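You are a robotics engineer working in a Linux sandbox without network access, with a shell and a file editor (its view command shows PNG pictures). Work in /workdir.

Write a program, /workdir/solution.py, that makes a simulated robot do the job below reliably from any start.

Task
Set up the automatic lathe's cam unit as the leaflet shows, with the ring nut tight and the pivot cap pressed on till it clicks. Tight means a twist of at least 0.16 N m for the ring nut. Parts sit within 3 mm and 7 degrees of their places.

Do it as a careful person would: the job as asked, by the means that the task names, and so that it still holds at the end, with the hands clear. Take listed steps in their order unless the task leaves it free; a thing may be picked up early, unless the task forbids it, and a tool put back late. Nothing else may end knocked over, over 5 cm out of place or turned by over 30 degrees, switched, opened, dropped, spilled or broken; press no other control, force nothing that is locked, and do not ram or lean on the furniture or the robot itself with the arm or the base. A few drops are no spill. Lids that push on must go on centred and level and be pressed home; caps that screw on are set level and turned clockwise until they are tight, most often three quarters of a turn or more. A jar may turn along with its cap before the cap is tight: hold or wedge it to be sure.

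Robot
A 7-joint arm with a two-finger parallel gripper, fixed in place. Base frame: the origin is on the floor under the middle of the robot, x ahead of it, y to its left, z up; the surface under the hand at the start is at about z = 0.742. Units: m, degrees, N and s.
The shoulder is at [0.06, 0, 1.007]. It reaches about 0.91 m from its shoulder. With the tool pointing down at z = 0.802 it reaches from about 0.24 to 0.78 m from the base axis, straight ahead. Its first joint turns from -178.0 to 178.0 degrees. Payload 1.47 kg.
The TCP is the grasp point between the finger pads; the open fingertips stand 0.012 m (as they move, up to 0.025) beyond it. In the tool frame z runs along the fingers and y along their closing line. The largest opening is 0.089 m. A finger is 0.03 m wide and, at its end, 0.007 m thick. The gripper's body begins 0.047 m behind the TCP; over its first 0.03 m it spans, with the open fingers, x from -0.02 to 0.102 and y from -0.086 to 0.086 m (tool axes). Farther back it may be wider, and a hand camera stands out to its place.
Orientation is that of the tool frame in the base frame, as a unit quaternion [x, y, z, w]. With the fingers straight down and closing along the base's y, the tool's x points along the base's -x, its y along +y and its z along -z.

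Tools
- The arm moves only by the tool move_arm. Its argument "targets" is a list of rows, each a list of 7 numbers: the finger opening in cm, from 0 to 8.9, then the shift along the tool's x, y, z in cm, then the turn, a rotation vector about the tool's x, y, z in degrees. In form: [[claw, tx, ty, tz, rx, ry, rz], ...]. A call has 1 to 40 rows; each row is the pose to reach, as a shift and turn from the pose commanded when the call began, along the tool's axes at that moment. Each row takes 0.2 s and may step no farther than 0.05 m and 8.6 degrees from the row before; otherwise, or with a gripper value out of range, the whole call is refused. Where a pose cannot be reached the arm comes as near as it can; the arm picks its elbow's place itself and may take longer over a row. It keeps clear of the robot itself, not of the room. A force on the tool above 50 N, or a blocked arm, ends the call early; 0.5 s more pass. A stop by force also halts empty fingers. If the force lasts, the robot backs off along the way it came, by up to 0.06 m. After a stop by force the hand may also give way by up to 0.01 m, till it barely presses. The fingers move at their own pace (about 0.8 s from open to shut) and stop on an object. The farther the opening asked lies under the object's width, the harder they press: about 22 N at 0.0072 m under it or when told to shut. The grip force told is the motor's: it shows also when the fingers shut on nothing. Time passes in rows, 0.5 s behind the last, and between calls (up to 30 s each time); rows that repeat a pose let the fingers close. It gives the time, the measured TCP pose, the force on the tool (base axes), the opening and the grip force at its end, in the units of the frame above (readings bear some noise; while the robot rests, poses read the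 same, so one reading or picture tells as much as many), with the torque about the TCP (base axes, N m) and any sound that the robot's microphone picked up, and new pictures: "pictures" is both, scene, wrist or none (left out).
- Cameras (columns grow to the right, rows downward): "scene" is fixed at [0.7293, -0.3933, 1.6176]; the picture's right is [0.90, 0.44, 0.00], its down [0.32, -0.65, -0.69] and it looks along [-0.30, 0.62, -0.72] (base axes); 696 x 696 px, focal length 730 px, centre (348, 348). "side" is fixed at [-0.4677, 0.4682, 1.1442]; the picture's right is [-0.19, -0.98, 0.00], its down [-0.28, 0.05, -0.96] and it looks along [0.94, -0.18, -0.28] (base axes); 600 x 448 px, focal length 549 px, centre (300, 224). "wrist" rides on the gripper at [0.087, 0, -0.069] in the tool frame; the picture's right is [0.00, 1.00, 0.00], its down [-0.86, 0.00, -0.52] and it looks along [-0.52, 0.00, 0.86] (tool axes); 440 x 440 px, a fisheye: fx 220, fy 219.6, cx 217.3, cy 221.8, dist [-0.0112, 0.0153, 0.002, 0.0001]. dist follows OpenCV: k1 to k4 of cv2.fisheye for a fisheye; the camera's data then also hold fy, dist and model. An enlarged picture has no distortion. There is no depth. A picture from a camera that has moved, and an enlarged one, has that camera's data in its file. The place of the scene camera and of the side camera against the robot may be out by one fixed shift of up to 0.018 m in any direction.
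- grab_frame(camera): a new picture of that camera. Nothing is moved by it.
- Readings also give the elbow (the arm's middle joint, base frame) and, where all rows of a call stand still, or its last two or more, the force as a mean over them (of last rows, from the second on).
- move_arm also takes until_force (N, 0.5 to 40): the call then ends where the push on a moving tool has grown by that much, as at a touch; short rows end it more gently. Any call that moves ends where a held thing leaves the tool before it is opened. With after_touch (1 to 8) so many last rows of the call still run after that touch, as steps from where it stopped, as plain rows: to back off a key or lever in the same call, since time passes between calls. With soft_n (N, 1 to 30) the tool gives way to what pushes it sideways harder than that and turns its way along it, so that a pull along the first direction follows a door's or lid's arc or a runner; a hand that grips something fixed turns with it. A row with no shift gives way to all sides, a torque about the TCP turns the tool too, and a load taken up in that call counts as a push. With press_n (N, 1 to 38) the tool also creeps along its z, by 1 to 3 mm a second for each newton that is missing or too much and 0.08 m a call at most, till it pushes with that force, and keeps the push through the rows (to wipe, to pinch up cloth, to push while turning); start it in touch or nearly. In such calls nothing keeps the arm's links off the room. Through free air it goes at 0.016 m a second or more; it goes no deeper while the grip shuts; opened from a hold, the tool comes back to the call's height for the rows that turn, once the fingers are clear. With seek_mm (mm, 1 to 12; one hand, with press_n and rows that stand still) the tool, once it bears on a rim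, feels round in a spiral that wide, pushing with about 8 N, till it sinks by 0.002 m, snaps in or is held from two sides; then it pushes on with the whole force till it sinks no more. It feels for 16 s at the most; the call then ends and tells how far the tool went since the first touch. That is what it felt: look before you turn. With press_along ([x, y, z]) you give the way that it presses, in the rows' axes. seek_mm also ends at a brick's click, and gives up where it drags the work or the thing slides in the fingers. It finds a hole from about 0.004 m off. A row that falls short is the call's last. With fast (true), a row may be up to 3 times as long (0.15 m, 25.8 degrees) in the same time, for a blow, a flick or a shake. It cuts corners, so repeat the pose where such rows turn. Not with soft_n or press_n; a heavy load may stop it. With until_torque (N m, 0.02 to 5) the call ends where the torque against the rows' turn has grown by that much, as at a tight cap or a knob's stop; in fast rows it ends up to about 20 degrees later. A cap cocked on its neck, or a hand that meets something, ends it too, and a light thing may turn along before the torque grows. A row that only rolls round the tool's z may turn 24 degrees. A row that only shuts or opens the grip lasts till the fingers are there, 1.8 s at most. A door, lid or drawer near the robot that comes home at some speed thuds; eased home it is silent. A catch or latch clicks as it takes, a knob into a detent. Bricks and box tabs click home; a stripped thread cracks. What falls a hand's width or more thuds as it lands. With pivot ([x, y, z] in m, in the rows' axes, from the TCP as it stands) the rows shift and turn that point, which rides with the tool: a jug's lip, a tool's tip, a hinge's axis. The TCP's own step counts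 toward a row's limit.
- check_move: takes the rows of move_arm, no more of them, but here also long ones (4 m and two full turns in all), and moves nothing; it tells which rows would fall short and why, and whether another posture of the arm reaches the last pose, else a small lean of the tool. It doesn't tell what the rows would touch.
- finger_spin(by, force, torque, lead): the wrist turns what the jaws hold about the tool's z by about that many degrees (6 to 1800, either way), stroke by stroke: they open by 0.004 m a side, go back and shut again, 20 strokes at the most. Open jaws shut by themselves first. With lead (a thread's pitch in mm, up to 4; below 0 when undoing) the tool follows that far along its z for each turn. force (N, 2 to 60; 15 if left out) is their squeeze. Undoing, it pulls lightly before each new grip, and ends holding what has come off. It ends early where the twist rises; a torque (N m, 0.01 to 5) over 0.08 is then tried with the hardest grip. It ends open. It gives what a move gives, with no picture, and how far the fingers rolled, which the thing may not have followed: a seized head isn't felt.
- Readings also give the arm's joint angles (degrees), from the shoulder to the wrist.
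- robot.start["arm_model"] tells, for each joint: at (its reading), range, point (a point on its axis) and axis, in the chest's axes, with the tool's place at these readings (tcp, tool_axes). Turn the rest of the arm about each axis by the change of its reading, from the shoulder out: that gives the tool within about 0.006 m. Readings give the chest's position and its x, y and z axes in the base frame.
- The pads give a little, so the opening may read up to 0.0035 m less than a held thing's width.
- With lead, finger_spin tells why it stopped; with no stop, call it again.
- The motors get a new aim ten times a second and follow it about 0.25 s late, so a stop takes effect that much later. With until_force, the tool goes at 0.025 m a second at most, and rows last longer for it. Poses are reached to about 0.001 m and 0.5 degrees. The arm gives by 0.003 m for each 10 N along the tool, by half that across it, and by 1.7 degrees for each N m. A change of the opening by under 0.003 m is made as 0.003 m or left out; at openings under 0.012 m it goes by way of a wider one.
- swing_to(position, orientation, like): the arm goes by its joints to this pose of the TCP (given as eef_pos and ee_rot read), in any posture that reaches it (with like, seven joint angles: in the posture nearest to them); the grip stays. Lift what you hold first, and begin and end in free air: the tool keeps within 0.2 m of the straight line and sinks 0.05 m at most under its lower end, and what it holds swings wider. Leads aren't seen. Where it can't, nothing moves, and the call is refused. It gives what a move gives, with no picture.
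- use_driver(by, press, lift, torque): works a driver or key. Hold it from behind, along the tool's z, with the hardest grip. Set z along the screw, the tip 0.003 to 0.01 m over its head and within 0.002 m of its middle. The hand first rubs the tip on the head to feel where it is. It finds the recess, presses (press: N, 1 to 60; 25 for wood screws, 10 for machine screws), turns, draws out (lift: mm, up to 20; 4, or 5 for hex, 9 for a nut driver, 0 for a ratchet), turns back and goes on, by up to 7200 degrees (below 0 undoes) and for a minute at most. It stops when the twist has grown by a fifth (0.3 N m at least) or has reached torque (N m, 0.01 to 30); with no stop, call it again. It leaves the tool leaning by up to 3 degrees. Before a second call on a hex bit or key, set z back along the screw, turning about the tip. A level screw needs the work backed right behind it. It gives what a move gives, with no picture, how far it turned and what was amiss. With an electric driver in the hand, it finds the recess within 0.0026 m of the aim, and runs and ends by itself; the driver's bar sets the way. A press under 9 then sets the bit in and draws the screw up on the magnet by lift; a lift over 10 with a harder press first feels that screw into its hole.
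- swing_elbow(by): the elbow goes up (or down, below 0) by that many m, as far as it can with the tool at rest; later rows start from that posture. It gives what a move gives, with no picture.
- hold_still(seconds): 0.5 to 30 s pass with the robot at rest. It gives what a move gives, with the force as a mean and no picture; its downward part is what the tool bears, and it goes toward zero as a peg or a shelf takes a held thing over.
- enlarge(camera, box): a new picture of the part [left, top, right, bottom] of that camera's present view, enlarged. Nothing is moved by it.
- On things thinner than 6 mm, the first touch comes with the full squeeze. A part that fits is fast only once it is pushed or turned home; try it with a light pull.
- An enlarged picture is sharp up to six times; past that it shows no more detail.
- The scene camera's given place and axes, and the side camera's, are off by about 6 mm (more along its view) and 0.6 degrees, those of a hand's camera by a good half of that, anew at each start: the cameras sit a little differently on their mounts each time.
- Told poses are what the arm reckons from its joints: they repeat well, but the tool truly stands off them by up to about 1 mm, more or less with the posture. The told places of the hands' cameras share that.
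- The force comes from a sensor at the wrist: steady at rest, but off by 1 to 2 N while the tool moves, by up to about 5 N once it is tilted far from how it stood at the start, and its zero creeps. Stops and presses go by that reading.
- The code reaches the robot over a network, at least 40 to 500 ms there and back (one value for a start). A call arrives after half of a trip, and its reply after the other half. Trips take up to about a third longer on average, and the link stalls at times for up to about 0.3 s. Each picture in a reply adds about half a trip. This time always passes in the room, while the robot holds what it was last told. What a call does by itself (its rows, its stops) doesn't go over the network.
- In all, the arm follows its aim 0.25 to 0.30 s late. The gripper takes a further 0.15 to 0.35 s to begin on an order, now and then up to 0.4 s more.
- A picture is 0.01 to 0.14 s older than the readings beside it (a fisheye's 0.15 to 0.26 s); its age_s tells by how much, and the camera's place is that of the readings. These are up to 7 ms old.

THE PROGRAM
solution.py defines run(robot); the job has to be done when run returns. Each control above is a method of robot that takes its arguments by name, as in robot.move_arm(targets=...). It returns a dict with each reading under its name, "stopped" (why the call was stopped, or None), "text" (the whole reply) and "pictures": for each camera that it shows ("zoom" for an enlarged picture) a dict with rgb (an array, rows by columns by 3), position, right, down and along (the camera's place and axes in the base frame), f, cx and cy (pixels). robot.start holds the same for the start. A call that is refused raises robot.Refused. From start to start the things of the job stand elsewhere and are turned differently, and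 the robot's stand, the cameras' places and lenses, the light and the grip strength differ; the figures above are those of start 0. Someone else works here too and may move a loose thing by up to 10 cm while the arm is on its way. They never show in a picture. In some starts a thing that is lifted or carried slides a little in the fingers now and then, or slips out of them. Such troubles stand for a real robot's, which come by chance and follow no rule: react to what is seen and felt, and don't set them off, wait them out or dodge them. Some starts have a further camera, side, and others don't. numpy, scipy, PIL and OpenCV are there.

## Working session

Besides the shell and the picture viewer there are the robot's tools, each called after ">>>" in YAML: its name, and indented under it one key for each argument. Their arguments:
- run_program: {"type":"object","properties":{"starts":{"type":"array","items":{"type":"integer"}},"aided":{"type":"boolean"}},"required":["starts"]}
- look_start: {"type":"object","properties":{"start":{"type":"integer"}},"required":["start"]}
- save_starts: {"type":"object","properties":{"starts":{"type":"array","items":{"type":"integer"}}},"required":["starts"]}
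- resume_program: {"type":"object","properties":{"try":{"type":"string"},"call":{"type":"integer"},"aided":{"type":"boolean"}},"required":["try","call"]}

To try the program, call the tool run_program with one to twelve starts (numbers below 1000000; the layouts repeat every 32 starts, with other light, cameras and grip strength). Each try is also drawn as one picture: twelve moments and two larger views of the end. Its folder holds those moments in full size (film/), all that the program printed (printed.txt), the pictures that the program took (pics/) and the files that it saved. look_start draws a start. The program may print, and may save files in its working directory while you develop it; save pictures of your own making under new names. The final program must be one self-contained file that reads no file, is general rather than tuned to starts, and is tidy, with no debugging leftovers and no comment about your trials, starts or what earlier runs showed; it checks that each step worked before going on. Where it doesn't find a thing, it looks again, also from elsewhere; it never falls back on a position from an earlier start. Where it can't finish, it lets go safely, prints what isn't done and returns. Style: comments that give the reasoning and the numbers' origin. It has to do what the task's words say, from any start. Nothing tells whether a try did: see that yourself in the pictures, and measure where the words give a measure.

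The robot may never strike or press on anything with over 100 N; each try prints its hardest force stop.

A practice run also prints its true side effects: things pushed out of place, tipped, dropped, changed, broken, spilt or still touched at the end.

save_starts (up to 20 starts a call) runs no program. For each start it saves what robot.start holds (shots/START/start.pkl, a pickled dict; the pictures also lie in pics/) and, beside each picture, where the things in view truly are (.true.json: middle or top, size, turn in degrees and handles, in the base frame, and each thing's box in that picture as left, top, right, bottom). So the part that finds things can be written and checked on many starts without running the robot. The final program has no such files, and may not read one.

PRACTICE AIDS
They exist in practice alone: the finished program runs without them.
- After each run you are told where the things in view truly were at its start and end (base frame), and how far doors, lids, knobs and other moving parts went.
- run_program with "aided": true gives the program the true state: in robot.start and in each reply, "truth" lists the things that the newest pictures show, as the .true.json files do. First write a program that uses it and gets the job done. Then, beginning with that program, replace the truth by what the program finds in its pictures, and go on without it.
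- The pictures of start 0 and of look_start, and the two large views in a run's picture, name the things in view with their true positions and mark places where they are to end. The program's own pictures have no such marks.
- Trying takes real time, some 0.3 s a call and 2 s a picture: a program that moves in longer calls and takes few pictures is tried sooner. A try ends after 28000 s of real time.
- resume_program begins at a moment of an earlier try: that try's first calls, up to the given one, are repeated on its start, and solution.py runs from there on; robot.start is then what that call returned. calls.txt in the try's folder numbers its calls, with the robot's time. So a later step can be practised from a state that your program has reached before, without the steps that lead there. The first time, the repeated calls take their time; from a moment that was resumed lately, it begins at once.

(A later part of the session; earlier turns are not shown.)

```bash
cd /workdir && sed -n 560,1130p solution.py
```

```text
def share_of(mask, pixels):
    return mask[pixels[:, 1], pixels[:, 0]].mean()


def disc(size):
    return cv2.getStructuringElement(cv2.MORPH_ELLIPSE, (size, size))


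def oblong(pixels):
    """Middle, length, width and direction of the tightest rectangle."""
    middle, (a, b), angle = cv2.minAreaRect(pixels.astype(np.float32))
    return (middle, a, b, angle) if a >= b else (middle, b, a, angle + 90)


def label_guesses(plan):
    """Middle and direction of the three places that look most like the plate's label, a
    pale strip of 65 x 14 on a darker ground."""
    # Closing wipes out the label's lettering.
    pale = cv2.morphologyEx(plan.rgb.min(axis=2), cv2.MORPH_CLOSE, disc(9))[::2, ::2]
    x, y = np.meshgrid(np.arange(-44, 45, 2), np.arange(-44, 45, 2))
    angles, scores = np.arange(0, 180, 3), []
    for cos, sin, _ in map(toward, angles):
        inside = np.minimum(34 - np.abs(x * cos + y * sin), 7.5 - np.abs(y * cos - x * sin))
        scores.append(cv2.matchTemplate(np.pad(pale, 22, "edge"), np.float32(inside.clip(-1, 1)),
                                        cv2.TM_CCOEFF_NORMED))
    scores = np.array(scores) * plan.seen[::2, ::2]
    for _ in range(3):
        k, row, col = np.unravel_index(scores.argmax(), scores.shape)
        yield plan.point((2 * col, 2 * row)), angles[k]
        scores[:, max(row - 20, 0):row + 20, max(col - 20, 0):col + 20] = 0


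def filled(mask):
    outlines, _ = cv2.findContours(mask.astype(np.uint8), cv2.RETR_EXTERNAL,
                                   cv2.CHAIN_APPROX_SIMPLE)
    return cv2.drawContours(np.zeros(mask.shape, np.uint8), outlines, -1, 1, -1) > 0


def grown(mask, by):
    return cv2.dilate(mask.astype(np.uint8), disc(2 * by + 1)) > 0


def opened(mask, size):
    return cv2.morphologyEx(mask.astype(np.uint8), cv2.MORPH_OPEN, disc(size)) > 0


def closed(mask, size):
    return cv2.morphologyEx(mask.astype(np.uint8), cv2.MORPH_CLOSE, disc(size)) > 0


# The parts by their hue; a cam on its back shows only grey steel.
WARM, GREYISH = (WHEEL, RED, YELLOW, SPACER, CAP), (NUT, LEVER, RED, YELLOW, BLUE)


@dataclass(eq=False)
class Sighting:
    kinds: tuple            # what it can be by its hue
    part: Part              # the likeliest of them by its size; None if that doesn't tell
    pose: np.ndarray        # the middle and direction of its patch, on the bench
    points: np.ndarray      # its patch
    core: np.ndarray        # where the patch is thickest


class BenchLook(Plan):
    """What one wide picture shows on the green bench and plate. It goes by hue, which
    shadows and sheen change little: log(green / red) is 0.1 to 0.3 on bench and plate, 0 on
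    black and grey, -0.2 on brass and yellow, -0.55 on the orange cap, -0.8 on the red hub."""

    def __init__(self, view, unit):
        self.eye, self.unit = view.eye, unit
        # Most of what shows of the parts lies about 10 above the bench.
        super().__init__(view, view.eye, 300, unit.bench + 10)
        red, green, blue = np.moveaxis(np.log(cv2.GaussianBlur(self.rgb, (0, 0), 1.2) + 6), 2, 0)
        greenish = self.seen & (green - red > 0.07) & (green - blue > 0.03)
        if not greenish.any():
            raise Retry("the bench is not in view")
        self.warm = (green - red < 0.1) & (red - blue > 0.55)
        self.bluish = (blue - green > 0.25) & (blue - red > 0.5)
        self.redness = (red - green) / np.maximum(red - blue, 0.1)
        self.paleness = red - np.median(red[greenish])
        # Where it is darker than any shadow (a third of the bench), hue is mere grain.
        other = self.seen & (self.bluish | (self.paleness < -1.2)
                             | (green - red < np.median((green - red)[greenish]) / 2))

        # The unit's markings are known by their paleness too, as a part may lie on them.
        pale = closed((self.paleness > 0.25) & ~self.warm, 7)
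        markings = self.shadow_of(unit.markings, 4) & grown(pale, 2)
        self.covered = self.shadow_of(unit.pieces, 3)
        other &= ~self.covered & ~markings
        # Floor and leaflet are far larger than any heap of parts.
        self.beyond = self.mask_of(blobs(other, 9000))
        self.top = filled(self.mask_of(sorted(blobs(self.seen & ~self.beyond, 1), key=len)[-1:]))
        # A part that has rolled up to one of them shows as a bulge in its border.
        bulges = self.beyond & ~opened(filled(self.beyond), 61) & ~grown(pale, 2)
        bulges = self.mask_of(p for p in blobs(opened(bulges, 7), 150)
                              if oblong(p)[1] < 125 and share_of(grown(self.top, 2), p) > 0.05)
        # Stains on the bench are under 80 square mm, and glints on edges under 3 wide.
        self.things = bulges | self.mask_of(blobs(opened(other, 3) & self.top, 80))
        self.sightings = self.sort_out()

    def mask_of(self, patches):
        mask = np.zeros_like(self.seen)
        for pixels in patches:
            mask[pixels[:, 1], pixels[:, 0]] = True
        return mask

    def pixels_of(self, points):
        """Where points at any height appear in the plan."""
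        sight = points - self.eye
        flat = self.eye + sight * (self.corner[2] - self.eye[2]) / sight[..., 2:]
        return np.rint((flat - self.corner)[..., :2]).astype(np.int32)

    def points_of(self, mask, z):
        """A mask's pixels as points, were they at height z."""
        flat = self.point(np.argwhere(mask)[:, ::-1])
        return self.eye + (flat - self.eye) * (z - self.eye[2]) / (self.corner[2] - self.eye[2])

    def shadow_of(self, pieces, margin):
        """The mask of all that these convex pieces cover."""
        mask = np.zeros(self.seen.shape, np.uint8)
        for corners in pieces:
            cv2.fillConvexPoly(mask, cv2.convexHull(self.pixels_of(corners)), 1)
        return grown(mask, margin)

    def read(self, mask, points):
        """A mask's values where these points appear; false outside the plan."""
        pixels = np.clip(self.pixels_of(points) + 1, 0, len(mask) + 1)
        return np.pad(mask, 1)[pixels[..., 1], pixels[..., 0]]

    def patches(self, mask, least):
        """Of each patch that is wholly in view: its pixels, length and width (unscaled)."""
        rim = grown(~self.seen, 3)
        for pixels in blobs(filled(closed(mask, 5)), least):
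            if not share_of(rim, pixels):
                yield pixels, *(np.array(oblong(pixels)[1:3]) / self.unit.scale)

    def sighting(self, kinds, part, pixels):
        middle, _, _, angle = oblong(pixels)
        pose = at_height(make_pose(self.point(middle), angle), self.unit.bench)
        depth = cv2.distanceTransform(np.uint8(self.mask_of([pixels])), cv2.DIST_L2, 5)
        points = self.point(pixels)
        core = points[np.argmax(depth[pixels[:, 1], pixels[:, 0]] - apart(points, pose) / 15)]
        # The size of a patch tells nothing where the unit may cover some of it.
        return Sighting(kinds, None if share_of(grown(self.covered, 2), pixels) else part,
                        pose, points, core)

    def sort_out(self):
        """First guesses: the coloured parts by hue and width, then what is left by its size."""
        found = [((BLUE,), BLUE, p) for p, _, _ in self.patches(self.things & self.bluish, 250)]
        for pixels, _, width in self.patches(self.things & self.warm, 150):
            # Redness is about 0.2 on brass and yellow, 0.5 on orange and 0.8 on red. Spacer
            # and cap are under 20 wide, a cam's hub 31 and the wheel 51.
            redness = np.median(self.redness[pixels[:, 1], pixels[:, 0]])
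            if width < 24.5:
                part = CAP if redness > 0.33 else SPACER
            else:
                part = RED if redness > 0.45 else YELLOW if width < 42 else WHEEL
            found.append((WARM, part, pixels))
        rest = self.things.copy()
        for _, part, pixels in found:
            # A cam's grey disc reaches up to 21 beyond its hub.
            rest &= ~grown(self.mask_of([pixels]), 25 if part in (RED, YELLOW, BLUE) else 4)
        for pixels, length, width in self.patches(rest, 150):
            # A lever is 102 by 19 and the nut 30 across; seen aslant, both look larger.
            lever, nut = length > 80 and width < 36, length < 44 and width > 26
            found.append((GREYISH, LEVER if lever else NUT if nut else None, pixels))
        return [self.sighting(*patch) for patch in found]

    def paper_border(self):
        """Bench points that touch something large and pale."""
        paper = grown(self.beyond & (self.paleness > 0.3), 10)
        return self.points_of(self.top & grown(self.beyond, 3) & paper, self.unit.bench)


class BenchMap:
    """What the looks so far have shown: where things lie and where the bench is bare."""
    CELL = 3

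    def __init__(self, unit):
        # The bench within the arm's reach, in the unit's frame.
        x, y = np.meshgrid(np.arange(-440, 500, self.CELL), np.arange(-320, 220, self.CELL))
        self.points = placed(np.dstack([x, y, 0 * x]), at_height(unit.pose, unit.bench))
        self.plate = unit.over_plate(self.points)
        self.bare, self.taken = np.zeros_like(self.plate), np.zeros_like(self.plate)
        self.sightings = []

    def update(self, look):
        """Take over what a look shows. An older sighting stays unless its place is in view."""
        seen = look.read(look.seen & ~look.covered, self.points)
        self.bare[seen] = look.read(look.top & ~look.things, self.points)[seen]
        self.taken[seen] = look.read(look.things, self.points)[seen]
        unsure = grown(~look.seen | look.covered, 12)
        self.sightings = [new for new in look.sightings
                          if apart(self.points, new.pose).min() < self.CELL] + [
            old for old in self.sightings
            if not look.read(~unsure, old.points).all()
            and all(apart(old.pose, new.pose) > 15 for new in look.sightings)]

    def clear(self, points):
        """Note that the thing with these points has been taken up."""
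        self.taken[self.taken] = apart_from_all(self.points[self.taken], points) > 8
        self.sightings = [s for s in self.sightings if apart(points, s.core).min() > 16]

    def free_spots(self, radius):
        """Points with that much bare bench round them, and how much there is. They keep 40
        more from the bench's edge, as a part may hop when it is let go."""
        free, inland = (self.CELL * distance_transform_edt(np.pad(mask, 1))[1:-1, 1:-1]
                        for mask in (self.bare & ~self.plate, filled(self.bare)))
        fit = (free > radius) & (inland > radius + 40)
        return self.points[fit], free[fit]


def leaflet_points(border, unit):
    """Points all over the leaflet's face, from the longest straight stretch of the paper's
    border behind the unit. Its easel leans it back by 35 degrees; 32 is on the safe side."""
    border = border[(border - unit[:3]) @ toward(unit[3] + 90) > 50]
    foot, back = border[:0], None
    for angle in unit[3] + np.arange(50, 130, 0.5) if len(border) else ():
        depth = border @ toward(angle)
        counts, bins = np.histogram(depth, np.arange(depth.min(), depth.max() + 6, 3))
        on_line = border[np.abs(depth - bins[counts.argmax()] - 1.5) < 3]
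        if len(on_line) > len(foot):
            foot, back = on_line, toward(angle)
    if len(foot) < 200:     # too short to be the leaflet's foot
        return np.zeros((0, 3))
    side, middle = np.cross(back, UP), foot.mean(0)
    ends = (foot - middle) @ side
    return np.array([middle + s * side + h * (UP + back * np.tan(np.radians(32)))
                     for s in np.arange(ends.min() - 10, ends.max() + 20, 10)
                     for h in (0, 8, 16, 24, *range(35, 290, 15))])


# ---------------------------------------------------------------- the arm

# The hand's frame is the tool's turned over: x toward the camera, y along the closing line,
# z from the TCP toward the wrist. So its pitch and roll are 0 with the fingers down, and a
# pitch above 0 lowers the camera.
TURNED_OVER = np.array([1.0, -1.0, -1.0])
CAMERA = np.array([87.0, 0.0, 69.0])
OPEN = 89.0
WRIST_LIMIT = 140.0     # the last joint ends at 175; beyond 140 the elbow starts to wander


def tip_length(gap):
    """How far the fingertips stand beyond the TCP (measured by touching the bench)."""
    return float(np.interp(gap, [20, 30, 38, 45, 60, 89], [24.8, 24.4, 23.8, 23.1, 20.6, 11.8]))


def hand_boxes(gap):
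    """The hand as boxes, measured in pictures: x from and to, half width, lower end."""
    tips, half = -tip_length(gap), gap / 2
    return [(-15, 15, half + 7, tips), (-8, 8, half + 13, tips + 8),             # pads, backing
            (-13, 13, half + 32, tips + 40), (-13, 13, half + 47, tips + 55),    # finger links
            (-28, 28, 52, 47), (0, 112, 18, 50), (-60, 0, 52, 85)]       # body, camera, plug


def hand_corners(gap):
    return np.vstack([block((x0, x1), (-half, half), [z]) for x0, x1, half, z in hand_boxes(gap)])


def clearance(points, hand, gap):
    """The least distance of points from the hand and its way in; below 0 inside it."""
    x, y, z = ((points - hand[:3]) @ axes_of(hand)).T
    out = np.array([[np.maximum(x0 - x, x - x1), np.abs(y) - half, low - z]
                    for x0, x1, half, low in hand_boxes(gap)])
    distances = np.linalg.norm(np.maximum(out, 0), axis=1) + np.minimum(out.max(1), 0)
    return distances.min(initial=np.inf)


def hand_at(point, width, yaw, pitch=0.0, shift=0.0):
    """The hand's pose for closing on a thing of that width, with the pads' lowest corner as
    high as the point and their middle `shift` from it toward the camera."""
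    x, _, z = axes_of(make_pose(point, yaw, pitch)).T
    tips = point + shift * x + (15 * abs(x[2]) - shift * x[2]) * UP
    return make_pose(tips + tip_length(width) * z, yaw, pitch)


class Arm:
    """Moves in the base frame. The joints stick by about half a millimetre, so the commanded
    pose, the aim, is kept here rather than taken from the readings."""

    def __init__(self, robot):
        self.robot = robot
        self.reading = start = robot.start
        self.lens = start["pictures"]["wrist"]
        self.mount = np.zeros(6)
        self.heard = []
        self.opening = min(OPEN, self.gap)
        model, chest = start["arm_model"], np.array(start["chest axes"])
        self.start_angles = np.array(model["at"])
        self.joint_points = 1000 * (start["chest position"] + np.array(model["point"]) @ chest)
        self.joint_axes = np.array(model["axis"]) @ chest
        self.shoulder = self.joint_points[0]
        self.aim = self.start_pose = self.pose

    @property
    def gap(self):
        return 1000 * self.reading["finger_gap"]

    @property
    def pose(self):
        """The hand's measured pose."""
        return pose_from(1000 * np.array(self.reading["eef_pos"]),
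                         Rotation.from_quat(self.reading["ee_rot"]).as_matrix() * TURNED_OVER)

    def holds(self):
        """Grips are asked 12 too narrow, of which the pads give up to 3.5."""
        return self.gap > self.opening + 2.5

    def has_heard(self, sound):
        return any(sound in line for line in self.heard)

    def bearing(self, point):
        return heading(point[:2] - self.shoulder[:2])

    def radius(self, point):
        return apart(point, self.shoulder)

    def wrist_angle(self, hand):
        """The last joint's angle with the hand at this place and yaw."""
        return wrap(self.bearing(hand) - hand[3])

    def with_wrist_at(self, hand, angle):
        return moved(hand, yaw=self.wrist_angle(hand) - angle)

    def forward(self, angles):
        """The hand's position and axes at these joint angles."""
        position, axes = self.start_pose[:3], axes_of(self.start_pose)
        for k in reversed(range(7)):
            change = turn(self.joint_axes[k] * (angles[k] - self.start_angles[k]))
            position = change @ (position - self.joint_points[k]) + self.joint_points[k]
            axes = change @ axes
        return position, axes

    def posture(self, hand):
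        """Joint angles for a pose with the elbow straight up (third joint at 0)."""
        def errors(angles):
            at, axes = self.forward(np.insert(angles, 2, 0))
            return np.concatenate([at - hand[:3], 200 * (axes - axes_of(hand)).ravel()])

        guess = [self.bearing(hand), 20, 90, 0, 65, self.wrist_angle(hand)]
        return np.insert(least_squares(errors, guess, method="lm").x, 2, 0)

    def reaches(self, hand):
        """From the arm's model: the wrist's middle lies 247 behind the TCP and 76 aside, and
        at most 649 from the shoulder; 12 less keeps the elbow bent."""
        span = placed(self.shoulder, inverse(hand)) - 247 * UP
        return 220 < np.hypot(span[2], np.hypot(*span[:2]) - 76) < 637

    def drawn_in(self, hand, suits=lambda hand: True):
        """A far pose moved toward the shoulder till it is within reach and suits."""
        while self.radius(hand) > 400 and not (self.reaches(hand) and suits(hand)):
            hand = moved(hand, -2 * toward(self.bearing(hand)))
        return hand

    def way(self, start, goal, step):
        """Poses along the straightest way within reach, at most `step` and 8 degrees apart (a
        row may turn 8.6); the wrist turns the way round that its joint allows."""
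        change = goal - start
        change[3] = (wrap(self.bearing(goal) - self.bearing(start))
                     + self.wrist_angle(start) - self.wrist_angle(goal))
        count = np.ceil(max(1, np.linalg.norm(change[:3]) / step, np.linalg.norm(change[3:]) / 8))
        return [self.drawn_in(start + k / count * change) for k in np.arange(1, count + 1)]

    def call(self, control, **arguments):
        try:
            self.reading = getattr(self.robot, control)(**arguments)
        except self.robot.Refused as why:
            raise Retry(f"the robot refuses ({why})") from why
        self.heard += [line for line in self.reading["text"].splitlines() if "heard" in line]

    def send(self, poses, **options):
        axes = axes_of(self.aim)
        rows = [[self.opening / 10, *((pose - self.aim)[:3] @ axes * TURNED_OVER / 10).tolist(),
                 *(rotvec_of(axes.T @ axes_of(pose)) * TURNED_OVER).tolist()] for pose in poses]
        self.call("move_arm", targets=rows, **options)

    def move(self, *goals, step=30.0, **options):
        """Go straight from pose to pose. False if the move was stopped or fell short."""
        poses = [pose for start, goal in zip((self.aim, *goals), goals)
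                 for pose in self.way(start, goal, step)]
        # 20 rows turn less than half a turn, which keeps the rotation vectors unambiguous.
        for first in range(0, len(poses), 20):
            batch = poses[first:first + 20]
            self.send(batch, **options)
            # Poses are reached to about 1, so 8 off means that the arm couldn't follow.
            if self.reading["stopped"] or np.linalg.norm((self.pose - batch[-1])[:3]) > 8:
                self.note_stop(batch[-1])
                return False
            self.aim = batch[-1]
        return True

    def note_stop(self, goal):
        """After a stop on a straight way the aim lies on it, as far along as the hand got."""
        way, done = goal - self.aim, (self.pose - self.aim)[:3]
        way = way * (way[:3] @ done) / max(way[:3] @ way[:3], 1e-9)
        straight = np.linalg.norm((goal - self.aim)[3:]) < 0.5
        self.aim = self.aim + way if straight and np.linalg.norm(way[:3] - done) < 3 else self.pose

    def to_height(self, z, **options):
        return self.move(at_height(self.aim, z), **options)

    def push(self, shift):
        """Shift the aim while the hand bears on something, and give the force."""
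        goal = moved(self.aim, shift)
        self.send([goal])
        self.aim = self.pose if self.reading["stopped"] else goal
        return np.array(self.reading["wrist_force"])

    def swing(self, hand):
        """Go by the joints, elbow up. This also makes the aim exactly known."""
        self.call("swing_to", position=(hand[:3] / 1000).tolist(),
                  orientation=Rotation.from_matrix(axes_of(hand) * TURNED_OVER).as_quat().tolist(),
                  like=self.posture(hand).tolist())
        self.aim = self.pose if self.reading["stopped"] else hand

    def grip(self, opening):
        self.opening = float(np.clip(opening, 0, OPEN))
        self.send([self.aim] * 2)

    def rest(self):
        """Let the arm settle (a picture is up to 0.26 s old) and give the mean force."""
        self.call("hold_still", seconds=0.5)
        return np.array(self.reading["mean force"])

    def wide_view(self):
        self.rest()
        return View(self.robot.grab_frame(camera="wrist")["pictures"]["wrist"], self.mount)

    def close_view(self, point, radius):
        """An enlarged picture of the ball round a point."""
        self.rest()
        # The camera rides on the hand, so the start's camera data serve for aiming.
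        lens = View(self.lens, self.mount)
        point = placed(placed(point[:3], inverse(self.pose)), self.start_pose)
        # Pictures get no sharper beyond 6 times.
        half = np.clip(lens.focal[0] * radius / np.linalg.norm(point - lens.eye),
                       lens.size[0] / 12, lens.size[0] / 3)
        middle = np.clip(lens.project(point), half, lens.size - half)
        box = np.rint([*(middle - half), *(middle + half)]).astype(int).tolist()
        return View(self.robot.enlarge(camera="wrist", box=box)["pictures"]["zoom"], self.mount)


# ---------------------------------------------------------------- finding things

TRAVEL = 155.0          # the TCP over the bench: the hand then clears all that stands on it
LOOSE_HEIGHT = 19.0     # of the tallest part on the bench, the cap
# Where to look at the bench from, in the unit's frame: x, y and the camera's side. The
# first four see most of it.
STATIONS = [(-180, -50, 180), (45, -50, 180), (45, -50, 0), (270, -50, 0),
            (340, 70, 45), (45, 70, 90), (-260, 70, 135), (-360, -110, 180),
            (45, -200, 180), (45, -200, 0), (440, -110, 0)]
# A model in the right pose has 0.7 or more of its wires on edges. By chance it gets up to
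# 0.4 in a given place on the bench, 0.5 on a stack, and 0.6 as the best of a wide search.
POOR_FIT, FAIR_FIT, GOOD_FIT = 0.45, 0.55, 0.62


def first_sight_of_unit(arm, scene):
    """Look for the plate's label, first where the scene camera is aimed."""
    plate = BENCH_GUESS + PLATE_THICKNESS
    aim = scene.eye + scene.axes[:, 2] * (BENCH_GUESS - scene.eye[2]) / scene.axes[2, 2]
    for aside in (0, 20, -20, 45, -45):
        bearing = arm.bearing(aim) + aside
        spot = np.array([*arm.shoulder[:2], BENCH_GUESS]) + 400 * toward(bearing)
        arm.swing(make_pose(spot + 230 * UP, bearing, -25))
        plan = Plan(arm.wide_view(), spot + 150 * toward(bearing), 300, plate)
        for middle, angle in label_guesses(plan):
            view = arm.close_view(middle, 90)
            guesses = [(make_pose(middle - s * turn(a * UP) @ LABEL_MIDDLE, a), s)
                       for a in (angle, angle + 180) for s in (0.88, 0.94, 1.0, 1.06, 1.12)]
            pose, share, scale = best_fit((*fit_markings(view, guess, s, 6), s)
                                          for guess, s in guesses)
            # The label alone, as when it is taken the wrong way round, makes up 0.71.
            if share > 0.85:
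                ratio = (plate - view.eye[2]) / (pose[2] - view.eye[2])
                at = view.eye + ratio * (pose[:3] - view.eye)
                return view, make_pose(at, pose[3]), scale * ratio
    raise Failure("the cam unit is nowhere to be seen")


def measure_unit(arm, scene):
    """Views with the hand turned and pitched both ways tell the camera's mount error from
    the plate's place."""
    view, pose, scale = first_sight_of_unit(arm, scene)
    sightings = [(view, pose)]
    for at, side, pitch in (((45, -90, 150), 90, -10), ((45, -55, 150), 0, -20),
                            ((45, -55, 140), 0, 15), ((45, -55, 140), 180, 15),
                            ((45, -55, 150), 180, -20)):
        arm.move(make_pose(placed(at, pose), pose[3] + side, pitch))
        view = arm.close_view(placed(MARKINGS_MIDDLE, pose, scale), 75)
        seen, share = fit_markings(view, pose, scale, 25)
        if share > GOOD_FIT:
            sightings.append((view, seen))
    pose, scale, arm.mount, miss = calibrate(sightings, scale)
    # Edges are found to about a tenth of a pixel.
    if len(sightings) < 5 or miss > 0.5:
        raise Failure("the views of the cam unit don't agree")
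    return Unit(pose, scale)


class Scout:
    """Takes the hand camera to where it can tell a part's pose."""

    def __init__(self, arm, unit):
        self.arm, self.unit, self.map = arm, unit, BenchMap(unit)
        self.visits = []        # where the present part has been sought in vain
        self.leaflet = np.zeros((0, 3))
        border = [self.look_from(station).paper_border() for station in STATIONS[:4]]
        self.leaflet = leaflet_points(np.vstack(border), unit.pose)

    def fixed_points(self, *without):
        """Points on the leaflet, on the plate and on all that stands on it, but these rods."""
        return np.vstack([self.leaflet, *(points for rod, group in self.unit.points.items()
                                          if rod not in without for points in group)])

    def loose_points(self):
        return self.map.points[self.map.taken] + LOOSE_HEIGHT * UP

    def obstacles(self, own):
        """Points on all that is near a loose thing, given by its own points."""
        loose = self.loose_points()
        # Blur and slant make a thing's patch up to 7 larger than the thing.
        points = np.vstack([loose[apart_from_all(loose, own) > 8], self.fixed_points()])
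        return points[apart(points, own.mean(0)) < 200]

    def hover(self, point, yaw, height=TRAVEL):
        """Go over a point, fingers down, as near as the arm and the leaflet allow."""
        arm, hand = self.arm, at_height(make_pose(point[:3], yaw), self.unit.bench + height)
        hand = arm.with_wrist_at(hand, np.clip(arm.wrist_angle(hand), -125, 125))
        arm.opening = OPEN
        arm.move(arm.drawn_in(hand, lambda at: clearance(self.leaflet, at, OPEN) > 15))

    def look(self):
        look = BenchLook(self.arm.wide_view(), self.unit)
        # The parts that are printed on the leaflet don't count.
        look.sightings = [s for s in look.sightings if np.all(apart(self.leaflet, s.pose) > 7)]
        self.map.update(look)
        return look

    def look_from(self, station):
        x, y, side = station
        self.hover(placed((x, y, 0), self.unit.pose), self.unit.pose[3] + side, 215)
        return self.look()

    def look_around(self):
        """Look to both sides of the hand, as after a part has fallen."""
        at = self.arm.aim
        for side in sorted((90, -90), key=lambda a: abs(a + self.arm.wrist_angle(at))):
            self.hover(at, self.arm.bearing(at) + side, 215)
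            self.look()

    def might_be(self, part, sighting):
        """Whether a sighting has the part's hue and looks like no other loose one."""
        fitted = self.unit.stacks[SHAFT] + self.unit.stacks[POST]
        return part in sighting.kinds and sighting.part in (part, None, *fitted)

    def doubt(self, part, sighting):
        """How little a sighting promises: 0 if it looks like the part, 1 if it might be it,
        3 or 4 if it looks like another one; each vain visit to its place adds 1."""
        looks = (0 if sighting.part is part else 1 if self.might_be(part, sighting)
                 else 3 if part in sighting.kinds else 4)
        # Whatever has fallen onto the plate is in the way and comes first.
        return (looks + sum(apart(sighting.pose, at) < 20 for at in self.visits)
                - 2 * self.unit.over_plate(sighting.core))

    def find(self, part, loose_parts):
        """A sighting of the part and its pose; no pose if it doesn't lie flat on the bench."""
        arm, stations = self.arm, list(STATIONS)
        for _ in range(3 * len(STATIONS)):
            lead = min(self.map.sightings, default=None,
```

```bash
cd /workdir && sed -n 1130,1733p solution.py | head -c 29000
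```

```text
            lead = min(self.map.sightings, default=None,
                       key=lambda s: (self.doubt(part, s), apart(s.pose, arm.aim)))
            if stations and (lead is None or self.doubt(part, lead) > 2):
                stations.sort(key=lambda s: apart(self.unit.place((*s[:2], 0)), arm.aim))
                self.look_from(stations.pop(0))
                continue
            if lead is None:
                break
            # It may have been moved since: look again, with the camera right over it.
            yaw = arm.bearing(lead.pose)
            self.hover(lead.pose[:3] - 50 * toward(yaw), yaw)
            self.map.sightings.remove(lead)
            near = [s for s in self.look().sightings if apart(s.pose, lead.pose) < 25]
            self.visits.append(lead.pose)
            if not near:
                continue
            sighting = min(near, key=lambda s: apart(s.pose, lead.pose))
            pose, share, kind = self.examine(sighting, part, loose_parts)
            points = placed(kind.points, pose, self.unit.scale)
            flat = share > GOOD_FIT and self.unit.over_plate(points).mean() < 0.05
            if flat and kind is part:
                self.visits.pop()
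                return sighting, pose
            if not flat and self.might_be(part, sighting):
                return sighting, None
        raise Failure(f"the {part.name} is nowhere to be seen")

    def examine(self, sighting, part, loose_parts):
        """The pose, share and kind of what has been sighted. Colours vary with the light, so
        its shape decides; a slanting view tells best which way up it lies."""
        at, yaw = sighting.pose, self.arm.bearing(sighting.pose)
        self.hover(at[:3] + 45 * toward(yaw), yaw)
        size = max(part.span, apart(sighting.points, at).max())
        view = self.arm.close_view(at[:3] + 8 * UP, size + 14)
        fits = {kind: fit_resting(view, kind, at, self.unit.scale, 14)
                for kind in {part, *sighting.kinds} & set(loose_parts)}
        # The first guess counts for 0.15, half of what mostly parts right shapes from wrong.
        return best_fit((pose, share + 0.15 * (kind is sighting.part), kind)
                        for kind, (pose, share) in fits.items())

    def pose_between_fingers(self, part, expected, doubt):
        """The pose and share of a part that the pads flank or hold."""
        arm, scale = self.arm, self.unit.scale
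        view = arm.close_view(expected[:3] + 5 * UP, part.span + 12)
        to_hand = inverse(arm.pose)
        model = part.model(scale, lambda p: np.abs(placed(p, to_hand)[:, 1]) > arm.gap / 2)
        fits = [refine(view, model, expected, scale, doubt)]
        guesses = [moved(expected, z * UP, a) for z in range(-8, 7, 2) if abs(z) <= 3 * doubt[2]
                   for a in ((0,) if part.round else (-4, 0, 4))]
        pose, share = fit_near(view, model, guesses, scale, 8, doubt)
        # That it has stayed in place is the likelier case.
        pose, share = (pose, share) if share > fits[0][1] + 0.05 else fits[0]
        if part.round:
            pose = compose(pose, make_pose(0 * UP, expected[3] - pose[3]))
        return pose, share

    def pose_on_rod(self, part, rod):
        """The pose of a part on its rod, seated or caught higher up; None if it isn't there."""
        arm, scale, seat = self.arm, self.unit.scale, self.unit.seat(rod)
        # From the plate's nearest front corner the other stack isn't in the way.
        yaw = arm.bearing(seat) + (125 if rod is SHAFT else -125)
        self.hover(seat[:3] + 55 * toward(yaw), yaw)

        def hidden(points):
            # The foot of a small part is mirrored in the steel that it stands on.
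            ahead, aside, up = ((points - seat[:3]) @ turn(heading(view.eye - seat[:3]) * UP)).T
            return (ahead < 0) & (np.abs(aside) < rod.radius + 1) | (up < 2) & part.round

        model = part.model(scale, hidden)
        view = arm.close_view(seat[:3] + 12 * UP, part.span + 12)
        # The cams' rims behind the post can mimic the cap's outline, but not its orange.
        red, _, blue = view.sample(view.project(seat[None, None, :3] + 10 * UP))[0, 0]
        if part is CAP and red < 1.7 * blue:
            return None
        pose, share = best_fit(refine(view, model, moved(seat, z * UP), scale, SEATED)
                               for z in (0, 5, 8, 11))
        if share > FAIR_FIT:
            return pose
        # What fell onto the rod may sit at any height and be turned, or hang askew.
        room = self.unit.place(rod.tip)[2] - seat[2]
        view = arm.close_view(seat[:3] + (8 + room / 2) * UP, np.hypot(part.span, room / 2) + 8)
        turned, straight = ([0], [0]) if part.round else (range(0, 360, 6), range(-24, 25, 8))
        attitudes = [(yaw, 0, 0) for yaw in turned] + [
            (yaw, *12 * toward(a)[:2]) for yaw in straight for a in range(0, 360, 45)]
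        guesses = [seat + make_pose(z * UP, *attitude)
                   for z in np.arange(0, room + 2, 3) for attitude in attitudes]
        pose, _ = fit_near(view, model, guesses, scale, 5, LOOSE)
        pose, share = refine(view, model, pose, scale, LOOSE)
        return pose if share > GOOD_FIT and pose[2] > seat[2] - 4 else None


# ---------------------------------------------------------------- choosing a grip

PLAY = 14.0             # how much wider than a thing the fingers are as they come down on it
# Pitches of the hand, each with a shift of the pads (see hand_at).
STRAIGHT = [(0, shift) for shift in (0, -4, 4, -8, 8)]
SLANTING = [(pitch, -9 * np.sign(pitch)) for pitch in range(-45, 46, 5) if pitch]
CAMERA_LOW = 35.0       # the pitch at which the camera is 7 over the bench with the pads on it


@dataclass(eq=False)
class Grip:
    hand: np.ndarray
    width: float
    fuss: float         # upright, centred grips across the narrowest side are the surest


def grips_on(points, at, yaws, stances):
    """Grips on a thing, given by its points, with the pads round `at` and no lower."""
    for yaw in yaws:
        x, y, z = placed(points, inverse(make_pose(at, yaw))).T
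        y = y[(np.abs(x) < 17) & (z > 0)]       # what lies between the pads, with 2 to spare
        if not y.size or np.ptp(y) > OPEN - PLAY:
            continue
        middle, width = at + (y.max() + y.min()) / 2 * toward(yaw + 90), np.ptp(y)
        for pitch, shift in stances:
            yield Grip(hand_at(middle, width, yaw, pitch, shift), width,
                       width / 2 + (abs(pitch) / 5 if pitch else abs(shift) / 2.5))


def merit(arm, grip, obstacles):
    """Above 0 if the arm can take this grip and keep clear; the more room, the higher."""
    wrist = abs(arm.wrist_angle(grip.hand))
    if wrist > WRIST_LIMIT or not arm.reaches(at_height(grip.hand, BENCH_GUESS + TRAVEL)):
        return -np.inf
    # 1.5 covers the errors of the poses. The 60 outweighs any fuss; room over 8 adds nothing.
    free = clearance(obstacles, grip.hand, grip.width + PLAY)
    return free - 1.5 if free < 1.5 else 60 + min(free, 8) - wrist / 100 - grip.fuss


def best_grip(arm, grips, obstacles, least=0.0):
    merits = {grip: merit(arm, grip, obstacles) for grip in grips}
    return max((grip for grip in merits if merits[grip] > least), key=merits.get, default=None)


def upright(pose):
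    return axes_of(pose)[2, 2] > 0.7


# ---------------------------------------------------------------- the job

STEPS = [(WHEEL, SHAFT), (RED, SHAFT), (YELLOW, SHAFT), (BLUE, SHAFT), (NUT, SHAFT),
         (SPACER, POST), (LEVER, POST), (LEVER, POST), (LEVER, POST), (CAP, POST)]
ATTEMPTS = 16           # at each step; moving a part into the open or turning it up is one
THREAD_PITCH = 1.5
SEAT_TOLERANCE = 2.5    # a little inside the 3 that the task allows
ALL_ROUND = np.arange(0, 360, 10)
# Shifts and turns to try where a part catches on a rim: the chamfers take up half a mm.
NUDGES = [(0 * UP, 0.0)] * 2 + [(r * toward(a + 40 * r), twist * (-1) ** k)
                                for r, twist in ((0.7, 0.0), (0.7, 1.5), (1.4, 0.0), (2.1, 0.0))
                                for k, a in enumerate((0, 180, 60, 240, 120, 300))]


def on_its_side(pose):
    return abs(axes_of(pose)[2, 2]) < 0.7


def sits(part, pose, seat, within):
    """Whether a part is that near its seat; 5 degrees is inside the 7 that are allowed."""
    return pose is not None and (np.linalg.norm(pose[:3] - seat[:3]) < within
                                 and (part.round or abs(wrap(pose[3] - seat[3])) < 5))


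class Job:
    def __init__(self, arm, unit):
        self.arm, self.unit, self.scout = arm, unit, Scout(arm, unit)
        self.load = None        # points on what the fingers hold, in the hand's frame
        self.at_rod = False     # whether the present attempt has got as far as the rod
        self.misses = []        # the hand's poses at the grabs that have failed

    # ------------------------------------------------------------ planning

    def points_on(self, part, pose):
        return placed(part.points, pose, self.unit.scale)

    def grip_point(self, part, pose, offset=(0, 0, 0)):
        """Upright parts are held by the hub; others round their middle, 2 over the bench."""
        if upright(pose):
            return placed(part.hold * UP + offset, pose, self.unit.scale)
        return self.unit.ground_under(placed(part.height / 2 * UP + offset, pose)) + 2 * UP

    def seating_grip(self, part, pose, rod, obstacles):
        """The best straight grip that also suits the seat, and the seat; None if there is none."""
        arm, fixed = self.arm, self.scout.fixed_points(rod)
        yaws = pose[3] + (np.array([0, 180]) if part is LEVER else ALL_ROUND)
        grips = grips_on(self.points_on(part, pose), self.grip_point(part, pose), yaws, STRAIGHT)
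        seats = [self.unit.seat(rod)]
        if part.round:
            grips = filter(None, [best_grip(arm, grips, obstacles)])
            seats = [moved(seats[0], yaw=a) for a in ALL_ROUND]
        merits = {}
        for grip in grips:
            for k, seat in enumerate(seats):
                there = replace(grip, hand=compose(seat, compose(inverse(pose), grip.hand)))
                merits[grip, k] = min(merit(arm, grip, obstacles), merit(arm, there, fixed))
        grip, k = max(merits, key=merits.get, default=(None, 0))
        return (grip, seats[k]) if merits.get((grip, k), 0) > 0 else None

    def turning_grip(self, part, pose, obstacles):
        """The best grip from which a tipped part can be turned up; None if there is none."""
        at, axis = self.grip_point(part, pose), axes_of(pose)[:, 2]
        yaws, stance = pose[3] + ALL_ROUND, (CAMERA_LOW, 0 if part.round else -5)
        if on_its_side(pose):
            # The camera goes to the part's top end, and the spacer's ends are alike.
            yaws = heading(axis) + np.array([0, 180] if part is SPACER else [0])
        if on_its_side(pose) and part is LEVER:
            # The pads take the hub where it stands out, and pass the arms by 2.5.
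            at, stance = at + (17.5 - 2.3 * self.unit.scale) * axis, (0, 0)
        grips = grips_on(self.points_on(part, pose), at, yaws, [stance])
        return best_grip(self.arm, grips, obstacles)

    # ------------------------------------------------------------ handling

    def approach(self, grip):
        arm = self.arm
        arm.opening = grip.width + PLAY
        top = max(self.unit.bench + TRAVEL, grip.hand[2] + 30)
        if not (arm.move(at_height(grip.hand, top))
                and arm.move(moved(grip.hand, 30 * UP), step=15)):
            raise Retry("the way to it is blocked")

    def close_on(self, grip, points):
        arm = self.arm
        if not arm.move(grip.hand, step=3, until_force=5):
            # The fingers have met something, and they grow longer as they close.
            arm.to_height(arm.pose[2] + 2.5)
        arm.grip(grip.width - 12)
        self.check_grip()
        self.load = placed(points, inverse(arm.pose))
        self.scout.map.clear(points)

    def grab(self, points, places, yaw, obstacles):
        """Grip a thing anyhow, at the first of these places that leaves the hand room. If
        none does, a tight one will do, as the way down is felt."""
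        def untried(grip):
            return all(apart(grip.hand, miss) > 12 or abs(wrap(2 * (grip.hand - miss)[3])) > 50
                       for miss in self.misses)

        grips = []
        for at in places:
            here = grips_on(points, at, yaw + ALL_ROUND, STRAIGHT + SLANTING)
            grips += filter(None, [best_grip(self.arm, filter(untried, here), obstacles, -6)])
            if best_grip(self.arm, grips, obstacles):
                break
        if not grips:
            self.misses.clear()
            raise Retry("the hand can't get at it")
        grip = best_grip(self.arm, grips, obstacles, -6)
        self.misses.append(grip.hand)
        self.approach(grip)
        self.close_on(grip, points)
        self.misses.clear()

    def grab_part(self, part, pose, obstacles):
        # 4 higher up, the pads clear a lever's arms and may take its hub from any side.
        others = [(0, 0, 4), *((x, 0, -1.5) for x in (-20, 20, -40))] if part is LEVER else []
        places = [self.grip_point(part, pose, offset) for offset in (0 * UP, *others)]
        self.grab(self.points_on(part, pose), places, pose[3], obstacles)

    def grab_lump(self, sighting):
        """Grip what lies on the plate or leans on something, taking its patch for its shape."""
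        unit, flat = self.unit, sighting.points[::3] * [1, 1, 0]
        points = np.vstack([flat + z * UP for z in (unit.bench, unit.pose[2] + LOOSE_HEIGHT)])
        along = placed([(x, 0, 0) for x in (15, -15, 30, -30, 45, -45)], sighting.pose)
        places = [unit.ground_under(at) + 2 * UP for at in (sighting.core, *along)
                  if apart(flat, at).min() < 4]
        self.grab(points, places, sighting.pose[3], self.scout.obstacles(points))

    def check_grip(self):
        if not self.arm.holds():
            raise Retry("it is not in the fingers")

    def let_go(self, by=8):
        """Open, draw back along the fingers, rise and point them down again."""
        arm = self.arm
        self.load = None
        arm.grip(arm.gap + by)
        back = compose(arm.aim, make_pose(30 * UP, 0))
        top = max(self.unit.bench + TRAVEL, back[2])
        arm.move(back, at_height(back, top), step=15)
        if np.abs(arm.aim[4:]).max() > 5:
            arm.move(make_pose(arm.aim[:3], arm.aim[3]))

    def lifted(self, hand, fixed):
        """A pose raised or lowered till hand and load keep 10 from all under them."""
        load = placed(self.load, hand)
        under = fixed[apart_from_all(fixed, load) < 14, 2]
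        top = under.max(initial=self.unit.bench + LOOSE_HEIGHT)
        hand = moved(hand, (top + 10 - load[:, 2].min()) * UP)
        while hand[2] < self.unit.bench + TRAVEL and clearance(fixed, hand, self.arm.gap) < 10:
            hand = moved(hand, 5 * UP)
        return hand

    def carry(self, goal):
        """Take the load over to a pose of the hand, no higher than the way calls for: what
        slips out then doesn't fall far."""
        arm, fixed = self.arm, self.scout.fixed_points()
        way = [arm.aim, *arm.way(arm.aim, at_height(goal, arm.aim[2]), 20)]
        needed = np.array([self.lifted(hand, fixed)[2] for hand in way])
        # Climb by 25 a row and be up one row early, as the arm cuts corners.
        rows = np.arange(len(way))
        heights = (needed - 25 * np.maximum(np.abs(rows - rows[:, None]) - 1, 0)).max(1)
        free = heights[0] < arm.aim[2] + 3 or arm.to_height(heights[0], step=5, until_force=15)
        free = free and arm.move(*map(at_height, way[1:], heights[1:]))
        self.check_grip()
        if not free:
            raise Retry("the way is blocked")

    def carry_into_the_open(self, rod, wrist_angles, score=lambda hand: 1):
        """Take the load over bare bench near a rod, with the wrist at one of these angles
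        (None: as it is). `score` rates the hand's pose there from 0 to 1; gives the best."""
        arm, unit = self.arm, self.unit
        load = placed(self.load, arm.aim)
        size = apart(load, load.mean(0)).max()
        spots, free = self.scout.map.free_spots(size + 10)
        # A good spot is near, roomy, within easy reach and well away from the leaflet.
        cost = ((apart(spots, arm.aim) + 2 * apart(spots, unit.place(rod.tip))) / 15
                - np.minimum(free, size + 30)
                + np.maximum(np.abs(arm.radius(spots) - 530) - 130, 0)
                + np.maximum(110 - apart_from_all(spots, self.scout.leaflet), 0))
        hands = []
        while len(hands) < 200 and np.isfinite(cost).any():
            spot = spots[cost.argmin()]
            cost[apart(spots, spot) < 25] = np.inf
            for angle in wrist_angles:
                hand = arm.with_wrist_at(make_pose(spot, *arm.aim[3:]),
                                         arm.wrist_angle(arm.aim) if angle is None else angle)
                load = placed(self.load, hand)
                hands.append(moved(hand, spot - [*load.mean(0)[:2], load[:, 2].min()]))
        if not hands:
            raise Retry("no bare bench is in sight")
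        scores = []
        while len(scores) < len(hands) and 1 not in scores:
            scores.append(score(hands[len(scores)]))
        self.carry(hands[np.argmax(scores)])
        return max(scores)

    def lowest(self, hand, *things):
        """A pose raised or lowered till these points in the hand's frame touch the bench."""
        return moved(hand, (self.unit.bench - placed(np.vstack(things), hand)[:, 2].min()) * UP)

    def lower_load(self):
        """Go down till the load stands on something."""
        arm = self.arm
        if arm.move(moved(self.lowest(arm.aim, self.load), 6 * UP), step=3, until_force=4):
            arm.move(self.lowest(arm.aim, hand_corners(arm.gap)), step=1, until_force=4)

    def set_down(self):
        self.lower_load()
        hand = self.arm.aim
        self.let_go()
        self.scout.hover(hand[:3] - 50 * toward(hand[3]), hand[3])
        self.scout.look()

    def put_aside(self, rod, wrist_angles=(None,), score=lambda hand: 1):
        self.carry_into_the_open(rod, wrist_angles, score)
        self.set_down()

    def turn_up(self, part, pose, rod):
        """Turn a tipped part in the fingers toward upright, and let it go over the bench.
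        Round parts get a quarter turn at a time. A flat one on its back falls onto its foot
        from 60 degrees short of it, which the hand gives between its two limits of pitch."""
        arm, scout, wider = self.arm, self.scout, 20
        pitch = arm.aim[4] - (90 if part.round else 65 if on_its_side(pose) else 120)
        corners = (self.load, hand_corners(arm.gap), hand_corners(arm.gap + wider))
        fixed, loose = scout.fixed_points(), scout.loose_points()

        def tilted(hand):
            """The pose to let go from, and its lift over the bench."""
            low = self.lowest(make_pose(hand[:3], hand[3], pitch), *corners)
            near = loose[apart(loose, hand) < 200]
            lift = next((z for z in (2, 8, 14, 20)
                         if clearance(near, moved(low, z * UP), arm.gap + wider) > 6), 26)
            return moved(low, lift * UP), lift

        def score(hand):
            # The wrist and the forearm, which are 50 in radius, come down low as well:
            # they stay over the bench that has been seen, clear of all that is tall.
            low, lift = tilted(hand)
            wrist = placed(247 * UP, low)
            forearm = wrist - np.outer((0, 70, 140), toward(arm.bearing(wrist)))
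            return (apart_from_all(forearm, fixed).min() > 90 and arm.reaches(low)
                    and apart(wrist, self.unit.place(POST.tip)) < 450
                    and clearance(fixed, moved(hand, 25 * UP), arm.gap) > 10
                    and clearance(fixed, low, arm.gap + wider) > 10) * 2 / lift

        # With the hand pitched to the side, not outward, the wrist stays above the hand.
        if not self.carry_into_the_open(rod, (90, -90), score):
            self.set_down()
            return
        way = arm.way(arm.aim, tilted(arm.aim)[0], 20)
        if not arm.move(*(moved(self.lowest(hand, *corners), 28 * UP) for hand in way)):
            raise Retry("it couldn't be turned up")
        arm.move(way[-1], step=3, until_force=6)
        self.let_go(wider)
        scout.look_around()

    # ------------------------------------------------------------ assembling

    def fetch(self, part, rod, loose_parts):
        """Pick a part up the way that it can be seated, and give its pose in the hand and
        its seat. If it doesn't lie so, put it better and give None."""
        arm, scout = self.arm, self.scout
        sighting, pose = scout.find(part, loose_parts)
        if pose is None:
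            self.grab_lump(sighting)
            return self.put_aside(rod)

        def plan_for(pose):
            obstacles = scout.obstacles(self.points_on(part, pose))
            if upright(pose):
                return self.seating_grip(part, pose, rod, obstacles)
            return self.turning_grip(part, pose, obstacles)

        plan, points = plan_for(pose), self.points_on(part, pose)
        if plan and upright(pose):
            return self.pick(part, pose, plan[0]), plan[1]
        if plan:
            self.approach(plan)
            self.close_on(plan, points)
            return self.turn_up(part, pose, rod)
        self.grab_part(part, pose, scout.obstacles(points))
        held = compose(inverse(arm.pose), pose)

        def score(hand):
            # There should be a plan even if it comes to lie a little off the spot.
            offs = [(0 * UP, 0)] + [(5 * toward(120 * k), 5 * k) for k in (-1, 0, 1)]
            plans = (plan_for(moved(compose(hand, held), *off)) for off in offs)
            return len(list(takewhile(bool, plans))) / len(offs)

        return self.put_aside(rod, (None, 0, 90, -90), score)

    def pick(self, part, pose, grip):
        """Grip an upright part, with a last look on the way down. Gives its pose in the hand."""
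        self.approach(grip)
        seen, share = self.scout.pose_between_fingers(part, pose, LYING)
        if share < POOR_FIT:
            raise Retry("it is no longer where it was")
        hand = moved(grip.hand, seen[:3] - pose[:3], wrap(seen[3] - pose[3]))
        self.close_on(replace(grip, hand=hand), self.points_on(part, seen))
        seen, _ = self.scout.pose_between_fingers(part, seen, LYING)
        return self.in_hand(seen)

    def in_hand(self, pose):
        """A pose in the hand's frame. Tilts under 1.5 are within the fits' scatter."""
        held = compose(inverse(self.arm.pose), pose)
        return held if np.hypot(*held[4:]) > 1.5 else make_pose(held[:3], held[3])

    def held_now(self, part, held):
        """A held part's pose in the hand by a new look, as it may have slid."""
        pose, share = self.scout.pose_between_fingers(part, compose(self.arm.pose, held), LOOSE)
        self.check_grip()
        now = self.in_hand(pose)
        if share < POOR_FIT:
            return held
        if abs(now[2] - held[2]) < 1.5:
            # So small a change in depth is the picture's error, along its line of sight.
            sight = now[:3] - CAMERA
            now = moved(now, sight * (held[2] - now[2]) / sight[2])
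        return now

    def thread(self, part, held, rod, seat):
        """Lower a held part from over its rod as far as it goes. False if it won't go on."""
        arm, tip = self.arm, self.unit.place(rod.tip)[2]
        # The nut drops 3 to 4 onto its thread; the others are past all rims 6 over the seat.
        enough, goal = (tip - 2, tip - 5) if part is NUT else (seat[2] + 8, seat[2] + 6)
        for k, (shift, twist) in enumerate(NUDGES):
            if k:
                arm.to_height(arm.pose[2] + 3)
                held = self.held_now(part, held) if k % 6 == 1 else held
            hand = compose(moved(at_height(seat, goal), shift, twist), inverse(held))
            if k:
                arm.move(at_height(hand, arm.aim[2]))
            # The force reads up to 2 off while the arm moves; 6 is surely a touch.
            arm.move(hand, step=2, until_force=6)
            self.check_grip()
            if compose(arm.pose, held)[2] < enough:
                break
        else:
            return False
        if part is not NUT:
            # The gripper's body must stay over the tip: a low part may drop the last bit.
            arm.to_height(max(hand[2] - 9, tip - 46), step=1, until_force=4)
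        return True

    def put_on(self, part, rod, loose_parts):
        """Take a part from the bench down its rod. False if it has been put aside instead."""
        arm, fetched = self.arm, self.fetch(part, rod, loose_parts)
        if fetched is None:
            return False
        first, seat = fetched
        # Turn the hand and check the grip while still low, beside the plate.
        self.carry_into_the_open(rod, [arm.wrist_angle(compose(seat, inverse(first)))])
        held = self.held_now(part, first)
        # A part that has slid or tilted by 3 or more is set down and gripped afresh.
        depth = -held[2] - tip_length(arm.gap) - part.hold * self.unit.scale
        if max(abs(depth), apart(held, first), np.hypot(*held[4:])) < 3:
            self.at_rod = True
            self.carry(compose(seat, inverse(held)))
            if self.thread(part, held, rod, seat):
                return True
        self.put_aside(rod)
        return False

    def tighten(self, seat, seen):
        """Run the nut down till the twist is 0.25 N m, safely over the 0.16 asked. Unless it
        was seen lower, it has 11 to go: about seven turns of its thread."""
        arm, width = self.arm, 2 * NUT.span * self.unit.scale
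        to_go = 11.0 if seen is None else seen[2] - seat[2]
        # A nut that has stuck on its way may be cocked, and gets a turn back first.
        bouts = [(-1, 0.5)] if seen is not None and to_go > SEAT_TOLERANCE else []
        # Should weak fingers slip on the knurl before 0.25, then 0.2 has to do.
        bouts += [(2, 0.25)] * 5 + [(2, 0.2)]
        # The wrist starts from -70, which leaves it room for the strokes.
        home = arm.with_wrist_at(hand_at(self.grip_point(NUT, seat), width, 0), -70)
        arm.grip(width + 8)
        arm.move(at_height(home, arm.aim[2]))
        for turns, torque in bouts:
            # The hand follows the pitch only roughly, so its height is set for each bout.
            arm.to_height(home[2] + max(to_go, 0), step=15)
            arm.call("finger_spin", by=360 * turns, force=15, torque=torque,
                     lead=THREAD_PITCH * turns / abs(turns))
            arm.aim, to_go = arm.pose, to_go - THREAD_PITCH * turns
            if turns > 0 and "torque asked" in (arm.reading["stopped"] or ""):
                return
        raise Retry("it doesn't come tight")

    def press_cap(self, seat):
        """Press on the cap's top with shut fingers, as they would slide down its sides."""
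        arm = self.arm
        top = arm.with_wrist_at(hand_at(seat[:3] + CAP.height * self.unit.scale * UP, 0, 0),
                                arm.wrist_angle(arm.aim))
        arm.grip(arm.gap + 8)
        arm.move(at_height(top, max(top[2] + 10, arm.aim[2])), step=15)
        arm.grip(0)
        arm.move(moved(top, 10 * UP), step=15)
        arm.move(moved(top, 3 * UP), step=3, until_force=6)
        zero, force = arm.rest(), np.zeros(3)
        # A step adds 3.5 N; push fits take up to 35. The arm gives sideways under the
        # push, by 0.2 mm for each newton that it then feels there.
        while not arm.has_heard("snap"):
            if force[2] > 42 or arm.aim[2] < top[2] - 40 or arm.pose[2] < top[2] - 6:
                raise Retry("it doesn't click")
            force = arm.push(np.array([*0.2 * force[:2], -2])) - zero
        arm.move(moved(top, 8 * UP), step=5)

    def attempt(self, part, rod, seen, loose_parts):
        """One go at seating a part and making it fast; `seen` is its pose if it is on the rod
        already. False if it has only been put better for the next go."""
        arm, seat = self.arm, self.unit.seat(rod)
        # This puts the elbow up again and starts the aim afresh.
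        arm.swing(arm.drawn_in(make_pose(arm.aim[:3] + 10 * UP, arm.aim[3])))
        # The nut rests 12 over its seat before it is turned, the cap 2 before it is pressed.
        slack = 13.5 if part is NUT else 4.0 if part is CAP else SEAT_TOLERANCE
        if seen is None:
            if not self.put_on(part, rod, loose_parts):
                return False
        elif not sits(part, seen, seat, slack):
            # It has caught on the way down: take it off again.
            self.grab_part(part, seen, self.
```

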